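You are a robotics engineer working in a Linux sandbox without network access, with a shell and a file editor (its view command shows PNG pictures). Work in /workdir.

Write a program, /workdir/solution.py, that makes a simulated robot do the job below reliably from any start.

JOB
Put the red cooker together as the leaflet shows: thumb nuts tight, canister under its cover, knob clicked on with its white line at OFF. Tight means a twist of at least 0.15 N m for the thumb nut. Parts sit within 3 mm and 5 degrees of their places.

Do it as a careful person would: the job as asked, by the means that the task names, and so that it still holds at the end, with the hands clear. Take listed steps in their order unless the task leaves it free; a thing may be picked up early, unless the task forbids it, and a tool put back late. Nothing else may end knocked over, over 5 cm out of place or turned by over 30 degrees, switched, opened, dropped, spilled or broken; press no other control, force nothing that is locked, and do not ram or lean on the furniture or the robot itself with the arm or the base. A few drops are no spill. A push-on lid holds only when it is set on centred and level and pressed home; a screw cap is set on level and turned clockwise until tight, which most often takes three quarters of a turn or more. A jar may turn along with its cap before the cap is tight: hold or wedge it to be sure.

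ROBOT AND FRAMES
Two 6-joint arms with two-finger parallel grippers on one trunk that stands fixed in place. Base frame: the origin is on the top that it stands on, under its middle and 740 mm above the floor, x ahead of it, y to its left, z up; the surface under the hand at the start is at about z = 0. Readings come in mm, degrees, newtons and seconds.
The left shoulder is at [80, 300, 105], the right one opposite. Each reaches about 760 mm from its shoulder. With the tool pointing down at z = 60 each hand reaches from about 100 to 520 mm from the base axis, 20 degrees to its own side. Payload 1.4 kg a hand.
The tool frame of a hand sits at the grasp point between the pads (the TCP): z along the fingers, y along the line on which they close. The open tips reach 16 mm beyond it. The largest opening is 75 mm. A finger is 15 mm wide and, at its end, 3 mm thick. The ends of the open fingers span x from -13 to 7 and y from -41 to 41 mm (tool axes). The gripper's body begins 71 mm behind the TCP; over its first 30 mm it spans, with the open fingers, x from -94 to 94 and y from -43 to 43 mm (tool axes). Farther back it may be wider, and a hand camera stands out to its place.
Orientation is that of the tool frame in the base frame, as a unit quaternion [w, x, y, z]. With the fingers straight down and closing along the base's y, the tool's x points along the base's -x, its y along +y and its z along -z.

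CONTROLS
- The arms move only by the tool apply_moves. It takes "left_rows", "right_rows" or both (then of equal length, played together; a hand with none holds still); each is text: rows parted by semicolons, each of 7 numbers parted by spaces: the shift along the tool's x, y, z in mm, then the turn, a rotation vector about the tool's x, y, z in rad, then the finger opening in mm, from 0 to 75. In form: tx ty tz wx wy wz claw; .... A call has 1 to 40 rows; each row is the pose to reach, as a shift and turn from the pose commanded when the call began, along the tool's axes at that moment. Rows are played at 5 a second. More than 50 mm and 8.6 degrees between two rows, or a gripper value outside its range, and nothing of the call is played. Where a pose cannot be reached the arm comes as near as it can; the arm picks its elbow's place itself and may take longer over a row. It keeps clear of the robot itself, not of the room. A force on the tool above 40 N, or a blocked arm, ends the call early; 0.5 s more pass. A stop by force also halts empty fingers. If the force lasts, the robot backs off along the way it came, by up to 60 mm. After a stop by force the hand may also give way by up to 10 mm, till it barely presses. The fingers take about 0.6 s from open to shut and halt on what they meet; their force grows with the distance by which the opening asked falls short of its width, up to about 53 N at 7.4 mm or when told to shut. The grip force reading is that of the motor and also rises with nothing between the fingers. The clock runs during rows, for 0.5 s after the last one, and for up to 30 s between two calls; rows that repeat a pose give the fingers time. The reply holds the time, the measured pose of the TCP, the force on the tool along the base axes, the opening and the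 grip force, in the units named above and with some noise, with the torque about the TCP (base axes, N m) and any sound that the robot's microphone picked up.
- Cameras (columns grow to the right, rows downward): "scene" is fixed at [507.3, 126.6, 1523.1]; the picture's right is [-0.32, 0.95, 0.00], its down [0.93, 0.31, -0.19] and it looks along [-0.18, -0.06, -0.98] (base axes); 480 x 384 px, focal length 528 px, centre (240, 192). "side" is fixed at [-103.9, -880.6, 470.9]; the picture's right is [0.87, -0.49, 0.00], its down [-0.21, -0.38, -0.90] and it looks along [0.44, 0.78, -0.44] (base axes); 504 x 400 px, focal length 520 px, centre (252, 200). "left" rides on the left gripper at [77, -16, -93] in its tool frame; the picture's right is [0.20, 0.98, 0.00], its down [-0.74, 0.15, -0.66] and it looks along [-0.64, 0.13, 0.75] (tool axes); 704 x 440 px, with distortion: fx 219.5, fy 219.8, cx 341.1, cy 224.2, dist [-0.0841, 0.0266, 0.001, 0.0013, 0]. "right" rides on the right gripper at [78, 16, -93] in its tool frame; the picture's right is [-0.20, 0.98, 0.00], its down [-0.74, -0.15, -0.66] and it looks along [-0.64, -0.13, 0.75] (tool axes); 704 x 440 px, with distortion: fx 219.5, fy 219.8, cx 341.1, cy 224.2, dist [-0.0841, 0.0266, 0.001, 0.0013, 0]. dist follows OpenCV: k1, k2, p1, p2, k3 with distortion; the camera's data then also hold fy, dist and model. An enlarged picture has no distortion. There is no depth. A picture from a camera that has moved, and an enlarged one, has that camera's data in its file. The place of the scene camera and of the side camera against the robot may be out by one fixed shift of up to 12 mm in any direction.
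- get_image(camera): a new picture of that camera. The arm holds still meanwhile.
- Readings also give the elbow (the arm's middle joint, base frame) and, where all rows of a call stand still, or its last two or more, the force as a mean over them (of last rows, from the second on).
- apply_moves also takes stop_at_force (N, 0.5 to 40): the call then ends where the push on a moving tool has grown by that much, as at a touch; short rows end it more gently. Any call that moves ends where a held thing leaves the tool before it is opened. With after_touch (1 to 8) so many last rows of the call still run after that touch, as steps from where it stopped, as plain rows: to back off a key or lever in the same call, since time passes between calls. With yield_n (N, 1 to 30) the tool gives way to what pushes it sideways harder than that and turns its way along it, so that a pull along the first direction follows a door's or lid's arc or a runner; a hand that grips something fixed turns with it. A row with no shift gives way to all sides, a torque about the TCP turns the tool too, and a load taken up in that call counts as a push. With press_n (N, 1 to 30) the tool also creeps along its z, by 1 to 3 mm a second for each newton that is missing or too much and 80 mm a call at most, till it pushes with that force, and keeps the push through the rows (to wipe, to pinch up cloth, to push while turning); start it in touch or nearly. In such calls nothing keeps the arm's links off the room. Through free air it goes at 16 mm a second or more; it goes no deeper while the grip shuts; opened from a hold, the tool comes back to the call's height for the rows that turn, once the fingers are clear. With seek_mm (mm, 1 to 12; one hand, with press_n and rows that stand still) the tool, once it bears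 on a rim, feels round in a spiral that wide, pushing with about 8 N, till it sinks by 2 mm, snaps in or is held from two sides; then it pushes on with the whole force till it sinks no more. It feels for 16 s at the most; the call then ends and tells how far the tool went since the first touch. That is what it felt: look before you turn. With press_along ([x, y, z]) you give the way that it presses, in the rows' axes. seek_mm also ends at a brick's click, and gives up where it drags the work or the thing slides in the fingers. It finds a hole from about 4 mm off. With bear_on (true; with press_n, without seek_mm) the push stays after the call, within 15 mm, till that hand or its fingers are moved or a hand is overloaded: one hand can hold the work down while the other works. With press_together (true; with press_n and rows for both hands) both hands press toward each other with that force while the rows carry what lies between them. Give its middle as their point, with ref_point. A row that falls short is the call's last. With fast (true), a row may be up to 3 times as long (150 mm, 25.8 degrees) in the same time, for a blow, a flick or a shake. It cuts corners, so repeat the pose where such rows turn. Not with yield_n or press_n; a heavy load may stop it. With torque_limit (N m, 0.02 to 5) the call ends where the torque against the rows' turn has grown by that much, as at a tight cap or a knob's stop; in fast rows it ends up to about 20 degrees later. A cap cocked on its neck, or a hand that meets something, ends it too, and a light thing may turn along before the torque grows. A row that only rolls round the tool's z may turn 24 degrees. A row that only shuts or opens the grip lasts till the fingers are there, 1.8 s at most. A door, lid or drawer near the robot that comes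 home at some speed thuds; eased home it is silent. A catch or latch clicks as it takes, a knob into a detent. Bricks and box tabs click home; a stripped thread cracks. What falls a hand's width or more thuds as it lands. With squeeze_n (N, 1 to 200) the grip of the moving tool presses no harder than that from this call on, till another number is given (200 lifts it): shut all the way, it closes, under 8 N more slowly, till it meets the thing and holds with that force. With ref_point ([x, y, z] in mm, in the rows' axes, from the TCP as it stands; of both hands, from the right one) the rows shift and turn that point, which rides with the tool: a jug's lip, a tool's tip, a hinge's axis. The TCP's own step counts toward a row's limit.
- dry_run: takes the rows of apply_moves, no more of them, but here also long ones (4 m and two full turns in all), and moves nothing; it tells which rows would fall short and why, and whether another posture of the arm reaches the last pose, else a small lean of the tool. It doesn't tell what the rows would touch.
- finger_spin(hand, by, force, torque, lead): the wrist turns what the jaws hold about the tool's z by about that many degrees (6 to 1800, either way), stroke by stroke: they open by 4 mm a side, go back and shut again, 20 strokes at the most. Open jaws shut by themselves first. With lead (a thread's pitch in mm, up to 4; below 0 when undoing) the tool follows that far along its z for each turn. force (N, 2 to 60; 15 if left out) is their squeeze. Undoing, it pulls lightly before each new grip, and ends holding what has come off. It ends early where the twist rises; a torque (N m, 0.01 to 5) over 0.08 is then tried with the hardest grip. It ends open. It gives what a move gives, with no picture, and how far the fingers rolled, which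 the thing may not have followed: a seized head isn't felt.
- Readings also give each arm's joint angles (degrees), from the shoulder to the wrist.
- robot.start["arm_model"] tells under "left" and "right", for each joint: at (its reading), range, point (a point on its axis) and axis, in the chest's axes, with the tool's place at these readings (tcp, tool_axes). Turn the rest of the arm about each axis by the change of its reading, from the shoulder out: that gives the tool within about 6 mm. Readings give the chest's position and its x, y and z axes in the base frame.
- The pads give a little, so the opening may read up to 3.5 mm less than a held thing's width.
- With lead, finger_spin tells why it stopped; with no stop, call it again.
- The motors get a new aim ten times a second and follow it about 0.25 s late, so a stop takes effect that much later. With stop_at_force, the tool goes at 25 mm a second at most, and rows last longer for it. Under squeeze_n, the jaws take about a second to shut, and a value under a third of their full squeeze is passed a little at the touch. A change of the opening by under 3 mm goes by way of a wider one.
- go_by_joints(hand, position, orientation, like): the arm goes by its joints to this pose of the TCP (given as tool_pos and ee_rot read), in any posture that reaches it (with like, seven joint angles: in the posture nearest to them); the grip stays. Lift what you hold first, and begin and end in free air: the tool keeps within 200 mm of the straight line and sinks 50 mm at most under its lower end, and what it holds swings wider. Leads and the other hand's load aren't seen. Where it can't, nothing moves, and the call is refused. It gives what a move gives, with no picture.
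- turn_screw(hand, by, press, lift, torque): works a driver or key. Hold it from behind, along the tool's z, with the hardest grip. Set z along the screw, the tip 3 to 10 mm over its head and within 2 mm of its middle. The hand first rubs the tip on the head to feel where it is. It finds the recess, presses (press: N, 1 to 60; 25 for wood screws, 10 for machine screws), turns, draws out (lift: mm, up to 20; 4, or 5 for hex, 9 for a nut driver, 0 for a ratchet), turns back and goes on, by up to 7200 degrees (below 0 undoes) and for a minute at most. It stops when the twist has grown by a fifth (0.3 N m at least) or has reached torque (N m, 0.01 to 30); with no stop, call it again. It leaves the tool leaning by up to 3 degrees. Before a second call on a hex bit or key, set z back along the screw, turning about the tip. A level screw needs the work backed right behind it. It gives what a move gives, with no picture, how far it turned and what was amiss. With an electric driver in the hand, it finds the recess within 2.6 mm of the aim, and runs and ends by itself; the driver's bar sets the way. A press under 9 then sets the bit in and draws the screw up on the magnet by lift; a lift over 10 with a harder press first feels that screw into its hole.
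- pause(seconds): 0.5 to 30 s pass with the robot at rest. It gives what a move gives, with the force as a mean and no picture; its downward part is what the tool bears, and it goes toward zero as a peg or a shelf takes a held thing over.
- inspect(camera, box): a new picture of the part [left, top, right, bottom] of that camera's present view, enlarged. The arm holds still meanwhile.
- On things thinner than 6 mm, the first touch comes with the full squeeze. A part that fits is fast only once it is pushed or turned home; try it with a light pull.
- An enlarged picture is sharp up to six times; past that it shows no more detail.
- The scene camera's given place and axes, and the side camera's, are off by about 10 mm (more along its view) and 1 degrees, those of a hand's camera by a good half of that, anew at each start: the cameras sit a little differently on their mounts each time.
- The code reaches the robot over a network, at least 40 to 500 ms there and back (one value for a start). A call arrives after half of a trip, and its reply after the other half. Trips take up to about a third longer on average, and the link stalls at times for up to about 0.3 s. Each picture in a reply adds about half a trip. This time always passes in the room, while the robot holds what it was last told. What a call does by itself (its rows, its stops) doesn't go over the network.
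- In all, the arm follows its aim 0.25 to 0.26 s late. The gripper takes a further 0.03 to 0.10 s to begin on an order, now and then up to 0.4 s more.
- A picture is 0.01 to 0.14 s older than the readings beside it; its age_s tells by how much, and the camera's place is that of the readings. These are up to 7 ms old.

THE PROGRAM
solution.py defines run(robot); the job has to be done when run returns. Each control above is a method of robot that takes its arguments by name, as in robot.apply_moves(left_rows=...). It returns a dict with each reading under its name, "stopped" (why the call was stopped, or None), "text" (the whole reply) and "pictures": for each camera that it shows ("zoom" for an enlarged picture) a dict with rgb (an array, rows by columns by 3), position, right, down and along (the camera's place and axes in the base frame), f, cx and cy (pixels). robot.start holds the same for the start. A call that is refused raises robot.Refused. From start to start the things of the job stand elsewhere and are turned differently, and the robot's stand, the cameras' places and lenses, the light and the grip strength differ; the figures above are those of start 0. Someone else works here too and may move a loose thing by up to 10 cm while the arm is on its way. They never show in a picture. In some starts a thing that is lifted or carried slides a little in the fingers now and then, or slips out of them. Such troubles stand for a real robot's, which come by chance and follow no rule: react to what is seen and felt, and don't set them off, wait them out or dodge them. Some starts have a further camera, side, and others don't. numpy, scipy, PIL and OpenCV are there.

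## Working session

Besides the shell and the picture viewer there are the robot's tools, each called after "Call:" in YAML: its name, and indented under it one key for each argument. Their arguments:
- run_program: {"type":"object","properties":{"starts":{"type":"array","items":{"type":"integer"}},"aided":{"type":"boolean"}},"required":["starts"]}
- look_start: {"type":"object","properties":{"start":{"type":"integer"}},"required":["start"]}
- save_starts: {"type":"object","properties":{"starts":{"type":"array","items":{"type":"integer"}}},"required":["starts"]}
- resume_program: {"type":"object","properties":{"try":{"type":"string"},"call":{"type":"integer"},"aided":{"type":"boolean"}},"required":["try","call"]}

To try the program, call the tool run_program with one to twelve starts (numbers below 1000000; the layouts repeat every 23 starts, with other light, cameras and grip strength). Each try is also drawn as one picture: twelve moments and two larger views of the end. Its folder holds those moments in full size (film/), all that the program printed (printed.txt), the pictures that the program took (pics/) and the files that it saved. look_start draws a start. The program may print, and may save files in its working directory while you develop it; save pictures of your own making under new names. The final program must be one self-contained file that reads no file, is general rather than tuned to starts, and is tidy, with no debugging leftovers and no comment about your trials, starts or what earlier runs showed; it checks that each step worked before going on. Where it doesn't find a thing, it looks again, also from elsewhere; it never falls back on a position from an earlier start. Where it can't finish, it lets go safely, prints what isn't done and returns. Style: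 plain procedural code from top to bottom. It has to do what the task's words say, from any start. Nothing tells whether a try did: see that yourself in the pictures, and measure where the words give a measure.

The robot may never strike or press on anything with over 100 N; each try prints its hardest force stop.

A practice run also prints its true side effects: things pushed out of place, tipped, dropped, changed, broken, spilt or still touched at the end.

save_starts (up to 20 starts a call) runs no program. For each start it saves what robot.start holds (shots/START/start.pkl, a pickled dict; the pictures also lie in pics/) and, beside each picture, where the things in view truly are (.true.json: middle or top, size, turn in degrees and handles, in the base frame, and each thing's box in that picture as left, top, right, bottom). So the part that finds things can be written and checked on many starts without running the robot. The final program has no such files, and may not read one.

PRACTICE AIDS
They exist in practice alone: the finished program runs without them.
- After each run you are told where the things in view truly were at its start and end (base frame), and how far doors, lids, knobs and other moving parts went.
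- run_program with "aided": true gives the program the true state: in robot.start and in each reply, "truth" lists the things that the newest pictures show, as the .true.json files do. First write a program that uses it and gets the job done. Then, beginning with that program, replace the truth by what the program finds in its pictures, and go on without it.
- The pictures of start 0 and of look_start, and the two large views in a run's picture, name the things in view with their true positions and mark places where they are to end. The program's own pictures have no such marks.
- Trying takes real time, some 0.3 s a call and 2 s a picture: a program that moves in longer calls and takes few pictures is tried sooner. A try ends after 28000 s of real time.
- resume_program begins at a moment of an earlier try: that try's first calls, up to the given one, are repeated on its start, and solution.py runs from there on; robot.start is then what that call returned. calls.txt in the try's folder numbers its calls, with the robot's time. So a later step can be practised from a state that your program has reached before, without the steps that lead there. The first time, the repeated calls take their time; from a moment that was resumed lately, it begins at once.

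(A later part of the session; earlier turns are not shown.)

```bash
cd /workdir && cat src/a_geom.py src/b_fit.py src/c_parts.py
```

```text
"""Puts the red table cooker together in the order of its leaflet.

Every part has an edge model that is fitted to the pictures. The scene camera finds the parts,
the hand cameras guide each grip and each insertion, and every step is checked by sight.
Lengths are in mm, angles in degrees unless they are part of a twist, poses are 4 x 4 matrices.
"""
import heapq
from types import SimpleNamespace as Record

import cv2
import numpy as np
from scipy.optimize import least_squares
from scipy.spatial import ConvexHull
from scipy.spatial.transform import Rotation

cv2.setNumThreads(1)


# ---------------------------------------------------------------- poses

EYE = np.eye(4)
UP = np.array([0.0, 0.0, 1.0])


def shift(x=0.0, y=0.0, z=0.0):
    T = EYE.copy()
    T[:3, 3] = x, y, z
    return T


def turn(axis, degrees):
    """The turn about coordinate axis 0, 1 or 2."""
    c, s = np.cos(np.radians(degrees)), np.sin(np.radians(degrees))
    i, j = (axis + 1) % 3, (axis + 2) % 3
    T = EYE.copy()
    T[i, i], T[i, j], T[j, i], T[j, j] = c, -s, s, c
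    return T


def from_twist(v):
    """The pose for a shift v[:3] and a rotation vector v[3:] in radians."""
    T = shift(*v[:3])
    T[:3, :3] = cv2.Rodrigues(np.array(v[3:6], float))[0]
    return T


def to_twist(T):
    return np.r_[T[:3, 3], Rotation.from_matrix(T[:3, :3]).as_rotvec()]


def inv(T):
    out = EYE.copy()
    out[:3, :3] = T[:3, :3].T
    out[:3, 3] = -T[:3, :3].T @ T[:3, 3]
    return out


def carry(T, points):
    return np.asarray(points, float) @ T[:3, :3].T + T[:3, 3]


def norm(v):
    return np.linalg.norm(v, axis=-1)


def unit(v):
    return v / np.maximum(norm(v), 1e-9)[..., None]


def wrap(degrees, period=360.0):
    return (degrees + period / 2) % period - period / 2


def yaw_of(T):
    return np.degrees(np.arctan2(T[1, 0] - T[0, 1], T[0, 0] + T[1, 1]))


def tilt_of(T):
    return np.degrees(np.arccos(np.clip(T[2, 2], -1, 1)))


def angle_of(T):
    return np.degrees(np.arccos(np.clip((np.trace(T[:3, :3]) - 1) / 2, -1, 1)))


def swing(a, b):
    """The shortest turn that takes direction a to direction b."""
    axis = np.cross(a, b)
    return from_twist(np.r_[0, 0, 0, unit(axis) * np.arctan2(norm(axis), np.dot(a, b))])


# ---------------------------------------------------------------- edge models
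# A model holds points on its sharp edges with their directions and spacings, its cones (whose
# outline depends on the eye) and convex hulls that hide what lies behind them. An edge is "lit"
# (1 or -1) if its left or right side is known to be the brighter one.

def model(points=(), ways=(), steps=0.0, lit=0.0, cones=(), hulls=()):
    points = np.reshape(points, (-1, 3))
    each = np.ones(len(points))
    return Record(points=points, ways=np.reshape(ways, (-1, 3)), steps=steps * each, lit=lit * each,
                  cones=list(cones), hulls=list(hulls))


def merge(*models):
    arrays = [np.concatenate([getattr(m, key) for m in models]) for key in ('points', 'ways', 'steps', 'lit')]
    return model(*arrays, [c for m in models for c in m.cones], [h for m in models for h in m.hulls])


def moved(m, T):
    back = inv(T)
    return model(carry(T, m.points), m.ways @ T[:3, :3].T, m.steps, m.lit,
                 [(T @ c[0], *c[1:]) for c in m.cones], [h @ back for h in m.hulls])


def portion(m, keep):
    """The model with only those edges whose points pass the test."""
    k = keep(m.points)
    return model(m.points[k], m.ways[k], m.steps[k], m.lit[k], [c for c in m.cones if keep(c[0][None, :3, 3])[0]], m.hulls)


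def line(a, b, step, lit=0):
    a, b = np.array(a, float), np.array(b, float)
    n = max(1, round(norm(b - a) / step))
    along = (np.arange(n)[:, None] + 0.5) / n
    return model(a + along * (b - a), np.tile(unit(b - a), (n, 1)), step, lit)


def loop(outline, z, step, lit=0):
    return merge(*[line([*a, z], [*b, z], step, lit) for a, b in zip(outline, np.roll(outline, -1, 0))])


def solid(outline, z0, z1):
    """A prism without edges, over a convex outline that runs counter-clockwise."""
    a = np.array(outline, float)
    out = unit(np.roll(a, -1, 0) - a) @ [[0, -1], [1, 0]]
    sides = np.c_[out, np.zeros(len(a)), -(out * a).sum(1)]
    return model(hulls=[np.r_[sides, [[0, 0, 1, -z1], [0, 0, -1, z0]]]])


def cage(outline, z0, z1, step):
    return merge(loop(outline, z0, step), loop(outline, z1, step), *[line([*p, z0], [*p, z1], step) for p in outline])


def prism(outline, z0, z1, step):
    return merge(solid(outline, z0, z1), cage(outline, z0, z1, step))


def rect(x0, x1, y0, y1):
    return [(x0, y0), (x1, y0), (x1, y1), (x0, y1)]


def walls(x0, x1, y0, y1, thick, z0, z1, step):
    """Four walls inside a rectangle."""
    inner = x0 + thick, x1 - thick, y0 + thick, y1 - thick
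    sides = (x0, inner[0], y0, y1), (inner[1], x1, y0, y1), (x0, x1, y0, inner[2]), (x0, x1, inner[3], y1)
    return merge(cage(rect(x0, x1, y0, y1), z0, z1, step), cage(rect(*inner), z0, z1, step),
                 *[solid(rect(*side), z0, z1) for side in sides])


def circle(r, z, step, lit=0):
    n = max(8, round(2 * np.pi * r / step))
    a = np.arange(n) * 2 * np.pi / n
    return model(np.c_[r * np.cos(a), r * np.sin(a), np.full(n, z)], np.c_[-np.sin(a), np.cos(a), np.zeros(n)], step, lit)


def cone(r0, z0, r1, z1, step, rims=(0, 1)):
    a = np.arange(20) * np.pi / 10
    slope = (r1 - r0) / (z1 - z0)
    sides = np.c_[np.cos(a), np.sin(a), np.full(20, -slope), np.full(20, slope * z0 - 0.987 * r0)]
    body = model(cones=[(EYE, r0, z0, r1, z1, step)], hulls=[np.r_[sides, [[0, 0, 1, -z1], [0, 0, -1, z0]]]])
    return merge(body, *[circle(*((r0, z0), (r1, z1))[k], step) for k in rims])


def hull(points):
    return model(hulls=[np.unique(ConvexHull(points).equations.round(6), axis=0)])


def rounded(x0, x1, y0, y1, z0, z1, r, step):
    """A box with rounded edges: these show only where they form its outline."""
    middle, half = np.array([x0 + x1, y0 + y1, z0 + z1]) / 2, np.array([x1 - x0, y1 - y0, z1 - z0]) / 2 - r
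    signs = np.array([[x, y, z] for x in (-1, 1) for y in (-1, 1) for z in (-1, 1)])
    box = hull([middle + s * (half + r * axis) for s in signs for axis in np.eye(3)])
    box.cones = [(shift(*(middle + s * half)) @ swing(UP, np.eye(3)[k]), r, 0, r, 2 * half[k], step)
                 for k in range(3) for s in signs if s[k] < 0 and (k == 2 or s[2] > 0)]
    return box


def edges_from(m, eye):
    """The model's sharp edges together with its cones' outlines as seen from the eye."""
    lines = [m]
    for T, r0, z0, r1, z1, step in m.cones:
        x, y, z = carry(inv(T), eye)
        ratio = (r0 + (r1 - r0) * (z - z0) / (z1 - z0)) / max(np.hypot(x, y), 1e-6)
        if abs(ratio) < 1:
            for a in np.arctan2(y, x) + np.arccos(ratio) * np.array([1, -1]):
                ends = carry(T, [[r * np.cos(a), r * np.sin(a), h] for r, h in ((r0, z0), (r1, z1))])
                lines.append(line(*ends, step))
    return merge(*lines)


def hidden(hulls, points, eye, skin=0.15):
    """Which points lie behind one of the hulls."""
    out = np.zeros(len(points), bool)
    for planes in hulls:
        a = planes[:, :3] @ points.T + planes[:, 3:] + skin
        b = (planes[:, :3] @ eye + planes[:, 3] + skin)[:, None]
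        t = a / (a - b + 1e-12)
        out |= np.where(a > b, t, 0).max(0, initial=0) < np.where(a <= b, t, 1).min(0, initial=1)
    return out


# ---------------------------------------------------------------- pictures and model fitting

def make_view(picture):
    """A picture without distortion, with the camera's pose as the robot gives it."""
    T = shift(*picture['position'])
    T[:3, :3] = Rotation.from_matrix(np.c_[picture['right'], picture['down'], picture['along']]).as_matrix()
    rgb = np.ascontiguousarray(picture['rgb'])
    return Record(rgb=rgb, T=T, f=picture['f'], centre=np.array([picture['cx'], picture['cy']]) - 0.5,
                  size=np.array(rgb.shape[1::-1]), slopes={})


def project(view, points):
    """Pixels of points given in the camera's frame."""
    return view.centre + view.f * points[..., :2] / np.maximum(points[..., 2:], 1e-3)


def slopes(view, blur):
    """Per pixel: the colour gradient's outer product in units of the grain, and the brightness gradient."""
    if blur not in view.slopes:
        smooth = cv2.GaussianBlur(np.sqrt(view.rgb.astype(np.float32) + 4), (0, 0), blur)
        gx, gy = cv2.Scharr(smooth, -1, 1, 0), cv2.Scharr(smooth, -1, 0, 1)
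        ones = np.ones((1, 3), np.float32)
        tensor = cv2.merge([cv2.transform(a * b, ones) for a, b in ((gx, gx), (gx, gy), (gy, gy))])
        grain = np.median(tensor[::3, ::3, 0] + tensor[::3, ::3, 2]) + (0.6 / blur) ** 2
        view.slopes[blur] = tensor / np.float32(grain), cv2.merge([cv2.transform(g, ones) for g in (gx, gy)])
    return view.slopes[blur]


def edge_strength(view, blur, pixels, normals, lit):
    """How steep the picture is across each normal at the pixels, and how well that marks an edge (0 to 1)."""
    t, g = [cv2.remap(layer, pixels.astype(np.float32), None, cv2.INTER_LINEAR) for layer in slopes(view, blur)]
    nx, ny = normals[:, :1].astype(np.float32), normals[:, 1:].astype(np.float32)
    across = np.maximum(t[..., 0] * nx * nx + 2 * t[..., 1] * nx * ny + t[..., 2] * ny * ny, 0)
    aligned = np.square(np.square(across / (t[..., 0] + t[..., 2] + 1e-6)))
    right_way = lit[:, None] * (g[..., 0] * nx + g[..., 1] * ny) <= 0
    return np.sqrt(across), across / (across + 25) * aligned * right_way


def visible_edges(view, m, T, blockers=()):
    """The edge points of a model at pose T in the camera's frame that show, past the blockers' hulls."""
    eye = inv(T)[:3, 3]
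    e = edges_from(m, eye)
    seen = carry(T, e.points)
    pixels = project(view, seen)
    along = project(view, seen + 0.1 * e.ways @ T[:3, :3].T) - pixels
    k = np.flatnonzero((seen[:, 2] > 25) & (pixels > 3).all(1) & (pixels < view.size - 4).all(1))
    k = k[~hidden(m.hulls, e.points[k], eye)]
    k = k[~hidden(blockers, seen[k], np.zeros(3))]
    return Record(points=e.points[k], pixels=pixels[k], normals=unit(along[k]) @ [[0, 1], [-1, 0]],
                  weights=np.minimum(1, 10 * norm(along[k]) * e.steps[k] / 4), lit=e.lit[k])


def edge_peaks(view, edges, reach, blur):
    """The best few edges in the picture across each model edge: their offsets in pixels and their worth."""
    spacing = max(1.0, blur * 0.7)
    offsets = np.arange(-np.ceil(reach / spacing) - 1, np.ceil(reach / spacing) + 2) * spacing
    steep, worth = edge_strength(view, blur, edges.pixels[:, None] + offsets[:, None] * edges.normals[:, None],
                                 edges.normals, edges.lit)
    before, here, after = steep[:, :-2], steep[:, 1:-1], steep[:, 2:]
    worth = worth[:, 1:-1] * ((here > before) & (here >= after))
    places = offsets[1:-1] + spacing * np.clip(0.5 * (after - before) / (2 * here - before - after + 1e-6), -1, 1)
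    best = np.argsort(-worth, axis=1)[:, :4]
    return np.take_along_axis(places, best, 1), np.take_along_axis(worth, best, 1)


def match(view, m, T, blockers=(), reach=1.5):
    """The share of the model's visible edges that the picture confirms, and their length."""
    edges = visible_edges(view, m, T, blockers)
    if len(edges.points) < 8:
        return 0.0, 0.0
    places, worth = edge_peaks(view, edges, 2 * reach, 1.2)
    return np.average((worth * np.exp(-0.5 * (places / reach) ** 2)).max(1), weights=edges.weights, returned=True)


def slide(view, m, T, reach, blockers=(), count=1):
    """Swing the model about the camera, by up to reach pixels, to where its edges match best."""
    edges = visible_edges(view, m, T, blockers)
    if len(edges.points) < 8:
        return [(0.0, T)]
    blur = 1.2 if reach <= 24 else 2.0 if reach <= 60 else 3.5
    grid = np.arange(-(reach // (1.3 * blur)), reach // (1.3 * blur) + 1) * 1.3 * blur
    shifts = np.stack(np.meshgrid(grid, grid), -1).reshape(-1, 2)
    k = np.unique(np.linspace(0, len(edges.points) - 1, 250).astype(int))
    worth = edge_strength(view, blur, edges.pixels[k, None] + shifts, edges.normals[k], edges.lit[k])[1]
    scores = (edges.weights[k] @ worth / edges.weights[k].sum()).reshape(len(grid), -1)
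    peaks = np.where(scores >= cv2.dilate(scores, np.ones((3, 3))), scores, 0).ravel()
    middle = edges.pixels.mean(0) - view.centre
    return [(peaks[i], swing(np.r_[middle, view.f], np.r_[middle + shifts[i], view.f]) @ T)
            for i in np.argsort(-peaks)[:count]]


def stiffness(mm, degrees):
    """The information matrix of a twist known to within so many mm and degrees (one value or three of each)."""
    return np.diag(np.r_[np.ones(3) * mm, np.radians(np.ones(3) * degrees)] ** -2.0)


def refine(view, m, T, reaches=(12, 6, 3), blockers=(), prior=None, trust=None):
    """Fit the model's pose in the camera's frame to the edges. Gives the pose and its information matrix."""
    prior = T if prior is None else prior
    trust = stiffness(20, 10) if trust is None else trust
    normal_matrix = np.zeros((6, 6))
    for reach in reaches:
        edges = visible_edges(view, m, T, blockers)
        if len(edges.points) < 8:
            break
        places, worth = edge_peaks(view, edges, reach, 2.0 if reach > 8 else 1.2)
        for spread in reach * np.array([0.6, 0.5, 0.4, 0.33, 0.28]):
            seen = carry(T, edges.points)
            misses = places - ((project(view, seen) - edges.pixels) * edges.normals).sum(1)[:, None]
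            votes = worth * np.exp(-0.5 * (misses / spread) ** 2)
            total = votes.sum(1)
            miss = (votes * misses).sum(1) / (total + 1e-9)
            weight = edges.weights * total / (total + 0.25) / (1.5 + spread) ** 2
            pull = view.f / seen[:, 2:] * np.c_[edges.normals, -(edges.normals * seen[:, :2]).sum(1) / seen[:, 2]]
            pull = pull @ T[:3, :3]
            J = np.c_[pull, np.cross(edges.points, pull)]
            normal_matrix = J.T @ (J * weight[:, None])
            T = T @ from_twist(np.linalg.solve(normal_matrix + trust,
                                               J.T @ (weight * miss) + trust @ to_twist(inv(T) @ prior)))
    return T, normal_matrix


# ---------------------------------------------------------------- the parts

BOARD = 8.0
DECK = 60.0
FLOOR = DECK + 3
STUDS = [(62, 62), (-62, -62)]
BAY = shift(158.8, 30.7)
SPINDLE = shift(159, -93)
ROUND = 15
LEANS = np.arange(-65, 71, 5)


def peg(r, z0, z1, tip_r, taper):
    return merge(cone(r, z0, r, z1 - taper, 1, (0,)), cone(r, z1 - taper, tip_r, z1, 1, (1,)))


def pegs_shape():
    return merge(peg(8.9, 62, 81.8, 6.5, 4.8), *[moved(peg(3, 62, 72.4, 2, 3.1), shift(*xy)) for xy in STUDS])


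def cooker_shape():
    yoke = [prism(rect(x0, x1, -66.7, -61.8), 11, z, 2)
            for x0, x1, z in ((-27.6, -17.7, 43.5), (-17.7, 17.7, 23.3), (17.7, 27.6, 43.5))]
    bay = merge(walls(-46.8, 46.8, -90.7, 90.7, 3.5, 11, 71.7, 3), prism(rect(-19.8, 19.8, 79.2, 87.2), 11, 37.8, 2), *yoke)
    valve = merge(rounded(-47.1, 46.6, -30, 32.9, 8, 72.6, 5.2, 3), peg(3, 72.6, 82.8, 1.8, 2.8),
                  loop([(-30, -5.1), (-23, 0), (-30, 5.1)], 72.8, 1))
    return merge(rounded(-111.5, 112, -122.6, 122.6, 8, 62, 5.2, 3), walls(-111, 111, -111, 111, 3.1, 62, 67.7, 3),
                 pegs_shape(), moved(bay, BAY), moved(valve, SPINDLE))


def pan_shape():
    outer = rect(58.4, 97.6, -6.6, 6.6)
    socket = merge(solid(outer, 3, 17), loop(outer, 17, 1.2, 1), loop(rect(60.8, 95.2, -4.2, 4.2), 17, 1.2, -1))
    return merge(walls(-105, 105, -105, 105, 2, 0, 22, 3), solid(rect(-105, 105, -105, 105), 0, 3), circle(11.4, 3, 1.5),
                 *[moved(circle(4.3, 3, 1.2), shift(*xy)) for xy in STUDS],
                 *[moved(socket, turn(2, a)) for a in (0, 90, 180, 270)])


def nut_shape():
    return merge(cone(13, 7, 13, 18, 1), cone(8, 0, 8, 7, 1), circle(3.25, 18, 0.7), circle(3.25, 0, 0.7))


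def base_shape():
    return merge(cone(22.1, 0, 22.1, 9, 1.5), cone(28, 9, 28, 18, 1.5), cone(18, 18, 18, 23.5, 1.5),
                 cone(18, 23.5, 16.5, 25, 1.5, (1,)), circle(9.5, 25, 1.2), circle(9.5, 0, 1.2))


def ring_shape():
    return merge(cone(29, 0, 29, 14, 1.5), circle(18.55, 14, 1.5), circle(18.55, 0, 1.5))


def cap_shape():
    return merge(cone(17.5, 0, 17.5, 8.5, 1.5), cone(29, 8.5, 29, 16, 1.5))


def prong_shape():
    outline = np.array([(-4, 2.1), (-2.2, 0.3), (25.9, 0.3), (27.7, 2.1), (27.7, 45.6), (21.9, 51.7), (-27.7, 51.7),
                        (-27.7, 43.7), (-4, 32)])
    pieces = [solid([*piece, (-4, 51.7)], -2.95, 2.95) for piece in (outline[:6], outline[6:])]
    return moved(merge(cage(outline, -2.95, 2.95, 1.2), *pieces), turn(0, 90))


def knob_shape():
    return merge(cone(19, 0, 16, 11.2, 1.2), rounded(-17.9, 17.9, -5.8, 5.8, 9.2, 26.2, 2.5, 1),
                 loop(rect(-17, -3, -1.5, 1.5), 26.4, 0.6, 1))


def canister_shape():
    band = merge(circle(25, 37.9, 2, 1), circle(25, 54.4, 2, -1))
    body = merge(cone(25, -48.5, 25, -45.7, 2, ()), cone(25, -45.7, 25, 70.4, 2), cone(25, 70.4, 24, 77.5, 2, ()))
    nose = merge(cone(2, -77.5, 2, -69.4, 1), cone(15.2, -69.4, 15.2, -58.5, 1.5, (0,)), cone(18.2, -58.5, 25, -48.5, 2, ()))
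    return moved(merge(band, body, nose), turn(0, -90))


def cover_shape():
    return merge(prism(rect(-47, 47, -91, 91), 6, 8.4, 3), solid(rect(-42, 42, -86, 86), 0, 6),
                 rounded(-5.8, 5.8, -27.8, 27.8, 7.4, 26, 3, 1.2))


def all_round(T, step):
    return [turn(2, a) @ T for a in range(0, 360, step)]


def both_ways(*poses):
    return [T @ turn(2, a) for T in poses for a in (0, 180)]


def grip_at(pinch, lean):
    """The tool's pose with the pads' middle at the pinch, closing along its y, the tips equally low at any lean."""
    T = turn(1, 180 - lean) @ shift(1, 0, -9.5)
    lowest = carry(T, [[6.1, 0, 15.2], [0.5, 0, 16], [-5.1, 0, 15.2]])[:, 2].min()
    return pinch @ shift(z=-6.5 - lowest) @ T


def kind(name, shape, paint, period, count=1, lies=(), proof=0.47, guide=None, play=0.0, entry=0.0, peek=0.0, slop=(2.4, 2.4),
         proud=0.0, tip=0, pinches=()):
    """What is known of a part. Turned about its z by the period it looks the same. It also lies rolled about its x.

    It counts as found if the share proof of its edges shows. The guide is the part that centres it. It is lined up
    at the height peek over its seat and engages at the height entry, from as far off as the slop (along its x
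    and y). Until it is screwed or pressed home, it stands proud by so much. The fingers open by play to let go
    of it, and with up to tip degrees of lean it then rights itself. Its pinches come in groups, each with its width
    there, the best first.
    """
    middle = (shape.points.min(0) + shape.points.max(0)) / 2
    outline = np.concatenate([edges_from(shape, eye).points for eye in ([900, 600, 300], [-900, -600, 300])])
    corners = outline[ConvexHull(outline).vertices]
    rests = [turn(0, roll) @ shift(*-middle) for roll in (0, *lies)]
    grips = [(grip_at(pinch, lean), width, ((lean - 8) / 22) ** 2 + rank ** 1.5)
             for rank, (width, group) in enumerate(pinches) for pinch in group for lean in LEANS]
    return Record(name=name, shape=shape, paint=paint, period=period, count=count, proof=proof, guide=guide, play=play,
                  entry=entry, peek=peek or entry + 12, slop=slop, proud=proud, tip=tip, middle=middle, corners=corners,
                  radius=norm(corners - middle).max(), rests=[shift(z=-carry(T, corners)[:, 2].min()) @ T for T in rests],
                  spins=np.array(all_round(EYE, period)), grips=np.array([g[0] for g in grips]),
                  widths=np.array([g[1] for g in grips]), dislike=np.array([g[2] for g in grips]))


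def from_aside(height, rolls, out=0.0):
    """Pinches along a part's x, for when it lies rolled about that axis."""
    return both_ways(*[shift(z=height) @ turn(0, -roll) @ shift(z=out) @ ACROSS for roll in rolls])


ACROSS = turn(2, 90)
COOKER = kind('cooker', cooker_shape(), 'red', 360, proof=0.3)
PAN = kind('drip pan', pan_shape(), 'black', 180, guide=COOKER, play=12, entry=13, peek=16,
           pinches=[(2, both_ways(*[turn(2, a) @ shift(x, 104, 14.5) for a in (0, 90) for x in (-26, 26)]))])
NUT = kind('thumb nut', nut_shape(), 'brass', ROUND, count=2, lies=(90, 180, 54), proof=0.44, guide=COOKER, play=14,
           entry=9.5, tip=25, slop=(1.2, 1.2), proud=6.3,
           pinches=[(26, [shift(z=13)]), (26, [shift(z=12.5) @ turn(1, roll) for roll in (90, -90)])])
BASE = kind('burner base', base_shape(), 'steel', ROUND, guide=COOKER, play=12, entry=19, pinches=[(56, [shift(z=13.5)])])
RING = kind('flame ring', ring_shape(), 'brass', ROUND, guide=BASE, play=12, entry=7,
            pinches=[(58, [shift(z=10.5)]), (12, both_ways(shift(0, 23, 10.5)))])
CAP = kind('burner cap', cap_shape(), 'black', ROUND, guide=RING, play=12, entry=9, pinches=[(58, [shift(z=14.5)])])
PRONG = kind('pot prong', prong_shape(), 'black', 360, count=4, lies=(90, -90), proof=0.58, guide=PAN, play=7, entry=14,
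             slop=(2, 1.5), pinches=[(56, from_aside(42, (0,))), (56, from_aside(46, (0,))),
                                     (5.9, both_ways(shift(11, 0, 38), shift(-8, 0, 43))), (56, from_aside(45, (90, -90), 5))])
KNOB = kind('control knob', knob_shape(), 'black', 360, lies=(110, -110, 180), proof=0.52, guide=COOKER, play=14,
            entry=10, tip=40, slop=(1.2, 1.2), proud=5,
            pinches=[(11.6, both_ways(shift(z=20))), (35.8, from_aside(20, (0,))), (35.8, from_aside(17, (90, -90)))])
CANISTER = kind('gas canister', canister_shape(), 'blue', 360, guide=COOKER, play=5, entry=25, peek=67,
                pinches=[(50, both_ways(*[shift(0, y, z) @ ACROSS for y in ys]))
                         for ys, z in (([8], -3), ([-20, 36], -3), ([8, -20, 36], 2))])
COVER = kind('canister cover', cover_shape(), 'red', 180, guide=COOKER, play=14, entry=6, slop=(2, 2),
             pinches=[(55.6, [shift(z=18)]), (11.6, [shift(z=18) @ ACROSS])])

# The steps of the leaflet: each part with its seats in the cooker's frame.
STEPS = [(PAN, [shift(z=DECK)]),
         (NUT, [shift(*xy, FLOOR) for xy in STUDS]),
         (BASE, [shift(z=FLOOR)]),
         (RING, [shift(z=FLOOR + 18)]),
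         (CAP, [shift(z=FLOOR + 23.5)]),
         (PRONG, all_round(shift(66, 0, FLOOR), 90)),
         (KNOB, [SPINDLE @ shift(z=72.8)]),
         (CANISTER, [BAY @ shift(0, 0.3, 41)]),
         (COVER, [BAY @ shift(z=66)])]
```

```bash
cd /workdir && cat src/d_arm.py src/e_room.py src/f_move.py
```

```text
# ---------------------------------------------------------------- the arms' kinematics and bulk

LOWEST = np.array([-148.0, -88, 14, -88, 2, -118])
HIGHEST = np.array([148.0, 118, 175, 88, 178, 118])
READY = np.array([0.0, 25, 73, 82, 90, 0])  # about here the tool's position reads truest


def links(side, q):
    """The frames of the shoulder, the elbow, the forearm's end, the wrist and the tool. Side is 1 (left) or -1."""
    shoulder = shift(60, 300 * side, 105) @ turn(2, -side * q[0]) @ shift(20) @ turn(1, q[1])
    elbow = shoulder @ shift(z=264) @ turn(1, q[2])
    forearm = elbow @ shift(-60, 0, 245) @ turn(1, q[3])
    wrist = forearm @ shift(z=73.3) @ turn(0, -side * (q[4] - 90))
    return shoulder, elbow, forearm, wrist, wrist @ turn(2, -side * q[5]) @ shift(44, 0, 167)


def joints_for(side, T):
    """The joint angles for one tool pose or a stack of them. Beyond reach the elbow's angle leaves its range."""
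    x, y, z = np.moveaxis(T[..., :3, 3] - T[..., :3, :3] @ [44, 0, 167] - [60, 300 * side, 105], -1, 0)
    bearing = np.arctan2(y, x)
    cos, sin = np.cos(bearing)[..., None], np.sin(bearing)[..., None]
    out, across = cos * T[..., 0, :3] + sin * T[..., 1, :3], cos * T[..., 1, :3] - sin * T[..., 0, :3]
    pitch = np.arctan2(out[..., 2], T[..., 2, 2]) % (2 * np.pi)
    r, h = np.hypot(x, y) - 20 - 73.3 * np.sin(pitch), z - 73.3 * np.cos(pitch)
    stretch = (r * r + h * h - 264 ** 2 - 252.24 ** 2) / (2 * 264 * 252.24)
    bend = np.arccos(np.clip(stretch, -1, 1))
    lift = np.arctan2(r, h) - np.arctan2(252.24 * np.sin(bend), 264 + 252.24 * np.cos(bend))
    elbow = bend + np.arctan2(60, 245) - np.maximum(stretch - 1, 0)
    return np.degrees(np.stack([-side * bearing, lift, elbow, pitch - lift - elbow,
                                np.pi / 2 + side * np.arcsin(np.clip(across[..., 2], -1, 1)),
                                -side * np.arctan2(across[..., 0], across[..., 1])], -1))


def leeway(q):
    """How far each joint stays from the ends of its range."""
    return np.minimum(q - LOWEST, HIGHEST - q)


def folded(bearing):
    return np.array([bearing, -55, 138, 25, 90, 0.0])


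def finger_edges(gap):
    corners = [((6.1, 0, 15.4), (6.5, 0, -12)), ((6.1, 0, 15.4), (-5.1, 0, 15.3)), ((-5.1, 0, 15.3), (-21, 0, -4.9)),
               ((6.5, 2.95, 15.4), (6.8, 7.7, -11.8)), ((6.8, 7.7, -11.8), (7.1, 19.4, -40))]
    return merge(*[line(*(np.array(pair) + [0, gap / 2, 0]) * [1, s, 1], 0.8) for pair in corners for s in (1, -1)])


def finger_hulls(gap):
    """The fingers and the gripper's body, a little oversize, as things that hide others."""
    tip = np.array([[x, y, z] for z, back, thick in ((17, -7, 4), (-13, -29, 9)) for x in (back, 8) for y in (-1, thick)])
    root = np.array([[x, y, z] for z, back, thick in ((-11, -27, 9), (-60, -90, 31)) for x in (back, 8) for y in (-1, thick)])
    return merge(*[hull((piece + [0, gap / 2, 0]) * [1, s, 1]) for piece in (tip, root) for s in (1, -1)],
                 solid(rect(-110, 12, -gap / 2 - 34, gap / 2 + 34), -100, -55))


def beads(a, b, count):
    """Balls (x, y, z, radius) in a row."""
    return np.linspace(a, b, count)


# The robot keeps its hands, taken as wide open, out of these balls round the arms' feet.
GUARDED = np.concatenate([beads([60, y - 74, 27, 50], [60, y + 74, 27, 50], 5) for y in (300, -300)])


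def hand_balls(side, gap):
    finger = np.r_[beads([4.3, 1.6, 13.5, 2.5], [2, 4, -12, 5], 6), beads([0, 6, -23, 7], [-4, 12, -50, 13], 3),
                   beads([-3.6, 1.6, 13.5, 2.5], [-32, 6, -28, 7], 9), beads([-44, 9, -38, 10], [-95, 11, -56, 13], 5),
                   beads([-5, 13, -63, 15], [-65, 13, -63, 15], 3)]
    finger[:, 1] += gap / 2
    body = [[x, y, -82, 24] for x in (-15, -44, -73) for y in (-22, 22)]
    return np.r_[finger, finger * [1, -1, 1, 1], body, beads([-44, 0, -110, 38], [-44, 0, -190, 38], 3),
                 beads([10, -5 * side, -116, 16], [82, -16 * side, -99, 25], 3)]


def placed_balls(T, balls):
    return np.c_[carry(T, balls[:, :3]), balls[:, 3]]


def arm_balls(side, q, hand):
    """Balls that cover the foot and the upper arm, the forearm, and the hand."""
    shoulder, elbow, forearm, _, tool = links(side, q)
    return (np.r_[beads([60, 300 * side, 20, 42], [60, 300 * side, 60, 42], 2),
                  placed_balls(shoulder, np.r_[[[4, 0, 0, 62]], beads([0, 0, 40, 37], [0, 0, 264, 37], 7)])],
            np.r_[placed_balls(elbow, beads([-50, 0, 0, 45], [-60, 0, 245, 40], 6)),
                  placed_balls(forearm, np.array([[-68.0, 0, 66, 48]]))],
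            placed_balls(tool, hand))


def wrapped(balls):
    """A convex hull round some balls."""
    out = unit(np.delete(np.indices((3, 3, 3)).reshape(3, -1).T - 1.0, 13, 0))
    return model(hulls=[np.c_[out, -(out @ balls[:, :3].T + balls[:, 3]).max(1)]])


def bundle(hulls):
    """Convex hulls packed for clearance."""
    return np.concatenate(hulls), np.cumsum([0] + [len(h) for h in hulls[:-1]])


def clearance(balls, packed):
    planes, firsts = packed
    return (np.maximum.reduceat(planes[:, :3] @ balls[:, :3].T + planes[:, 3:], firsts) - balls[:, 3]).min()


def separation(a, b):
    return (norm(a[:, None, :3] - b[:, :3]) - a[:, 3:] - b[:, 3]).min()


# ---------------------------------------------------------------- what is known of the room

cell = Record()
BERTH = 3


class Setback(Exception):
    """A step did not work out and has to be taken again."""


def make_arm(name, side):
    """The true joint angles differ from the read ones by the offsets, and the whole hand is off by the drift.

    For the readings to come out as wanted, the motors have to aim beyond them by the sag.
    """
    zero = np.zeros(6)
    return Record(name=name, side=side, offsets=zero, drift=np.zeros(3), read=zero, want=zero, sag=zero, aim=zero,
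                  swaying=False, in_step=False, gap=75.0, held=None, width=0.0, grip=EYE, steady_grip=EYE, steady_score=0.0, first_grip=EYE,
                  open_hand=hand_balls(side, 75), parked=folded(-45), failures=[], given_mount=EYE, seen_mount=EYE, mount=EYE)


def make_thing(kind, T):
    """Once a thing is mounted, its place holds its pose in the cooker's frame. Looks are counted anew after each grasp."""
    return Record(kind=kind, T=T, place=None, looks=0)


def other(arm):
    return cell.arms[arm is cell.arms[0]]


def pose_at(arm, q):
    """The tool's true pose when the joints read q."""
    return shift(*arm.drift) @ links(arm.side, q + arm.offsets)[-1]


def joints_at(arm, T):
    return joints_for(arm.side, shift(*-arm.drift) @ T) - arm.offsets


def tool(arm):
    return pose_at(arm, arm.read)


def body_at(arm, q, hand):
    foot, forearm, balls = arm_balls(arm.side, q + arm.offsets, hand)
    return foot, forearm + [*arm.drift, 0], balls + [*arm.drift, 0]


def middle_of(thing):
    return carry(thing.T, thing.kind.middle)


def on_edge(kind, T):
    """Whether this is a prong that stands upright."""
    return kind is PRONG and tilt_of(T) < 38


def forget(thing):
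    cell.things = [t for t in cell.things if t is not thing or t.place is not None]


def hulls_at(m, T, swell=0.0):
    return [planes @ inv(T) - [0, 0, 0, swell] for planes in m.hulls]


def leaflet():
    """The space behind the cooker where the leaflet leans."""
    return hull([[x, cell.middle + y, z] for y in (-222, 222) for x, z in ((cell.foot, 0), (900, 0), (cell.foot + 200, 275), (900, 275))])


def footings():
    """The foot of the robot's pole and the foot plates of its arms."""
    return merge(cone(56, 0, 56, 65, 9), *[solid(rect(20, 100, y - 104, y + 104), 0, 8) for y in (300, -300)])


def fence():
    """The table, the robot's footings and pole, the leaflet, and the walls behind and to the left."""
    pole = merge(cone(40, 0, 40, 130, 9), moved(cone(30, 0, 80, 800, 9), shift(z=110) @ turn(1, -20)))
    hulls = [np.array([[0, 0, 1, 3.0]])] + footings().hulls + pole.hulls
    if cell.cooker:
        spots = np.array([middle_of(thing) for thing in cell.things])
        back, left = max(725, spots[:, 0].max() + 60), max(cell.middle + 580, spots[:, 1].max() + 60)
        hulls += leaflet().hulls + [np.array([[-1, 0, 0, back]]), np.array([[0, -1, 0, left]])]
    return hulls


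def obstacles(without=(), extra=(), squeeze=0.0):
    """All that a hand must keep off, less the squeeze. Loose things are given the further berth."""
    hulls = fence() + cell.fixtures + list(extra)
    for thing in cell.things:
        if not any(thing is t for t in (*without, *[arm.held for arm in cell.arms])):
            exact = thing.kind is COOKER or thing.place is not None
            hulls += hulls_at(thing.kind.shape, thing.T, -squeeze if exact else cell.berth)
    return bundle(hulls)


def room(arm, q, hand, packed, alone=False):
    """The least distance from the arm to the obstacles, and to the robot itself. Alone, the other arm is parked.

    The wrist also has to stay well before the shoulder's upright axis, where the arm would flip round.
    """
    foot, forearm, balls = body_at(arm, q, hand)
    moving, mate = np.r_[forearm, balls], other(arm)
    mate_balls = np.concatenate(body_at(mate, mate.parked if alone else mate.read, mate.open_hand[::2]))
    read_foot, _, read_hand = arm_balls(arm.side, q, arm.open_hand)
    shoulder, _, _, wrist, _ = links(arm.side, q)
    return (clearance(np.r_[foot[-2:], moving], packed),
            min(separation(foot, balls) + 8, separation(read_foot, read_hand) + 6, separation(GUARDED, read_hand),
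                separation(moving, mate_balls) - 20, (inv(shoulder) @ wrist)[0, 3] - 45))


def bulk(arm):
    """Balls that cover the hand and what it holds."""
    hand = hand_balls(arm.side, max(arm.gap, cell.reply[arm.name + '_finger_gap']))
    if arm.held is None:
        return hand
    points = arm.held.kind.shape.points
    points = carry(arm.grip, points[::len(points) // 70 + 1])
    return np.r_[hand, np.c_[points, np.full(len(points), 2.0)]]


# ---------------------------------------------------------------- moving

TUCKED = np.array([-15.0, 85, 65, 90])
OUTWARD = np.array([turn(1, -lean) for lean in np.arange(0, 60, 0.5)])


def ask(control, **arguments):
    """Call a control of the robot and take in its readings."""
    try:
        reply = getattr(cell.robot, control)(**arguments)
    except cell.robot.Refused as refusal:
        raise Setback(f'{control} was refused: {refusal}') from None
    take_readings(reply)
    return reply


def read_pose(reply, arm):
    T = shift(*reply[arm.name + '_tool_pos'])
    T[:3, :3] = Rotation.from_quat(np.roll(reply[arm.name + '_ee_rot'], -1)).as_matrix()
    return T


def take_readings(reply):
    cell.reply = reply
    for arm in cell.arms:
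        arm.read = joints_for(arm.side, read_pose(reply, arm))


def finger_gap(arm):
    return cell.reply[arm.name + '_finger_gap']


def push_on(arm):
    return cell.reply[arm.name + '_force'][2]


def start_afresh(arm):
    arm.aim, arm.want, arm.sag, arm.in_step = arm.read, arm.read, np.zeros(6), False


def play(arm, aims, pace=30.0, **options):
    """Lead the motors through these joint angles, by about pace mm a row. False if the arm was held up."""
    rows, degrees = [arm.aim], min(7.5, pace / 2)
    for aim in aims:
        poses = [links(arm.side, q)[-1] for q in np.linspace(rows[-1], aim, 7)]
        steps = [inv(a) @ b for a, b in zip(poses, poses[1:])]
        count = 6 * max(max(norm(D[:3, 3]) / pace, angle_of(D) / degrees) for D in steps)
        rows += list(np.linspace(rows[-1], aim, int(count) + 2)[1:])
    rows, arm.swaying = rows[1:] + rows[-1:], rows[-1][2] < 48
    for first in range(0, len(rows), 40):
        back = inv(links(arm.side, arm.aim)[-1])
        text = '; '.join(' '.join(f'{v:.5f}' for v in (*to_twist(back @ links(arm.side, q)[-1]), arm.gap))
                         for q in rows[first:first + 40])
        reply = ask('apply_moves', **{arm.name + '_rows': text}, **options)
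        arm.aim = rows[first:first + 40][-1]
        if reply['stopped'] or 'out of reach' in reply['text']:
            start_afresh(arm)
            return False
    return True


def follow(arm, path, pace=30.0, **options):
    """Go through these readings of the joints, allowing for the sag so far."""
    if leeway(path[-1]).min() < -1:
        raise Setback('the pose is out of reach')
    arm.want = path[-1]
    return play(arm, np.clip(np.array(path) + arm.sag, LOWEST + 0.5, HIGHEST - 0.5), pace, **options)


def straight(arm, goal, pace):
    """Joint angles along the straight line to the goal."""
    start = pose_at(arm, arm.want)
    way = to_twist(inv(start) @ goal)
    count = int(max(norm(way[:3]), 2 * np.degrees(norm(way[3:]))) / (0.7 * pace)) + 1
    return joints_at(arm, np.array([start @ from_twist(way * k / count) for k in range(1, count + 1)]))


def glide(arm, goal, pace=8.0, **options):
    """Go straight to a tool pose. Gives the way from where the tool came to rest to the goal."""
    if not follow(arm, straight(arm, goal, pace), pace, **options):
        raise Setback(f'the {arm.name} arm was held up')
    return goal[:3, 3] - tool(arm)[:3, 3]


def make_up(arm, miss):
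    """From now on aim farther by this way, with the three big joints."""
    J = np.array([(pose_at(arm, arm.read + 0.01 * e) - tool(arm))[:3, 3] for e in np.eye(6)[:3]]).T * 100
    arm.sag = arm.sag + np.r_[np.linalg.solve(J.T @ J + 0.02 * np.eye(3), J.T @ miss), 0, 0, 0]


def learn_sag(arm, gain):
    arm.sag = np.clip(arm.sag + gain * (arm.want - arm.read), -6, 6)


def settle(arm, goal):
    """Go to a tool pose in free air, and learn how far each joint sags there."""
    for _ in range(3):
        miss = glide(arm, goal, 12)
        if push_on(arm) > 12:
            raise Setback(f'the {arm.name} hand has met something')
        if norm(miss) < 2.5 and abs(arm.want - arm.read).max() < 1:
            break
        learn_sag(arm, 0.8)


def swoop(arm, goal, tolerance):
    """Come down onto a pose again and again by the same loop, so that the joints' friction acts alike, until it is met."""
    aside = turn(2, -arm.side * arm.read[0])[:3, 1]
    loop_poses = [shift(*(s * aside + h * UP)) @ goal for s, h in ((0, 4), (3, 8), (3, 8), (1, 6), (0, 4), (0, 2), (0, 0))]
    for _ in range(5):
        if not follow(arm, joints_at(arm, np.array(loop_poses)), 10):
            raise Setback(f'the {arm.name} arm was held up')
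        miss = (goal @ arm.grip - tool(arm) @ arm.grip)[:3, 3]
        if norm(miss[:2]) < tolerance and abs(miss[2]) < 1.3 and angle_of(inv(goal) @ tool(arm)) < 0.7:
            break
        learn_sag(arm, 0.85)


def edge_over(arm, goal):
    """Make a short move sideways, against the joints' friction."""
    for _ in range(3):
        miss = glide(arm, goal, 4) * [1, 1, 0]
        if norm(miss) < 0.6:
            break
        make_up(arm, 0.8 * miss)


def set_gap(arm, gap, **options):
    arm.gap = float(np.clip(gap, 0, 75))
    play(arm, [arm.aim] * 3, **options)


def above(arm, T, height):
    """Joint angles with the tool so high above a pose, leaning outward no more than it must to keep the elbow bent."""
    bearing = np.degrees(np.arctan2(T[1, 3] - 300 * arm.side, T[0, 3] - 60))
    pivot = shift(*T[:3, 3]) @ turn(2, bearing)
    choices = joints_at(arm, shift(z=height) @ pivot @ OUTWARD @ inv(pivot) @ T)
    kept = np.clip(leeway(joints_at(arm, T))[2] - 4, 0, 15)
    best = choices[np.argmax(np.minimum((leeway(choices) - [0, 0, kept, 0, 0, 0]).min(1), 3))]
    return np.clip(best, LOWEST + 2, HIGHEST - 2)


def hover(arm, T, height):
    """Joint angles about so high above a pose, and farther out if the hand needs room from its own arm."""
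    outward = unit(np.r_[T[0, 3] - 60, T[1, 3] - 300 * arm.side, 0])
    choices = [above(arm, shift(*out * outward) @ T, height) for out in (0, 10, 20, 30, 45)]
    hand, packed = bulk(arm), obstacles()
    return max(choices, key=lambda q: min(*room(arm, q, hand, packed), 8))


def route(arm, goal, margin):
    """The lowest way to the goal by the joints that keeps the margin from everything, else the clearest.

    Also gives by how much it falls short of the margin.
    """
    hand, packed, start = bulk(arm), obstacles(), arm.read
    ends = np.array([pose_at(arm, q) for q in (start, goal)])
    slack = np.array([room(arm, q, hand, packed) for q in (start, goal)])

    def way_out(k, height, tuck, stray):
        up = above(arm, ends[k], height) if height and ends[k][2, 2] < -0.5 else (start, goal)[k]
        out = up + np.r_[0, tuck * (TUCKED - up[1:5]), 0] + cell.random.normal(0, stray, 6) * [1, 1, 1, 1, 1, 2]
        return [up, np.clip(out, LOWEST + 2, HIGHEST - 2) if stray else out]

    def judge(path, to_beat):
        verdict = (False, 0.0)
        for q in np.concatenate([np.linspace(a, b, int(abs(b - a).max() / 4) + 2)[1:] for a, b in zip([start] + path, path)]):
            rooms, away = room(arm, q, hand, packed), norm(ends[:, :3, 3] - pose_at(arm, q)[:3, 3])
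            wanted = np.minimum([margin, 8], (slack - 2 + 0.3 * away[:, None]).min(0))
            verdict = bool((rooms < np.minimum(slack.min(0), 6) - 4).any()), max(verdict[1], *(wanted - rooms))
            if verdict >= to_beat:
                break
        return verdict

    plain = [(0, 0, 0), (40, 0, 0), (80, 0, 0), (120, 0, 0), (50, 0.3, 0), (50, 0.6, 0), (50, 1, 0), (0, 0.5, 0), (0, 1, 0)]
    best, best_path = (True, 0.0), None
    for count, style in enumerate(plain + list(cell.random.uniform([0, 0, 4], [60, 0.8, 14], (300, 3)))):
        path = [start, *way_out(0, *style), *way_out(1, *style)[::-1], goal]
        path = [b for a, b in zip(path, path[1:]) if abs(b - a).max() > 1e-6] or [goal]
        verdict = judge(path, best)
        if verdict < best:
            best, best_path = verdict, path
        if best <= (False, 0 if count < len(plain) - 1 else margin * (0.3 + count / 200)):
            break
    if best_path is None:
        raise Setback(f'the {arm.name} arm has no clear way')
    return best_path, best[1]


def travel(arm, goal, margin=20.0):
    """Go to joint angles through free air. Out there, bring the record of the motors' aim back in step."""
    path, shortfall = route(arm, goal, margin)
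    if not follow(arm, path, 22 if arm.held or shortfall > margin / 3 else 36):
        raise Setback(f'the {arm.name} arm was held up')
    if not arm.in_step:
        T = links(arm.side, arm.aim)[-1]
        ask('go_by_joints', hand=arm.name, position=T[:3, 3].tolist(),
            orientation=np.roll(Rotation.from_matrix(T[:3, :3]).as_quat(), 1).tolist())
        arm.in_step = True


def park(arm, bearings=(-45, -25)):
    """Fold the arm away, at the first of the bearings where there is room."""
    hand, packed = bulk(arm), obstacles()
    arm.parked = folded(next((b for b in bearings if min(room(arm, folded(b), hand, packed)) > 20), 0))
    if abs(arm.parked - arm.read).max() > 8:
        travel(arm, arm.parked)


def park_both():
    for arm in cell.arms:
        park(arm)
```

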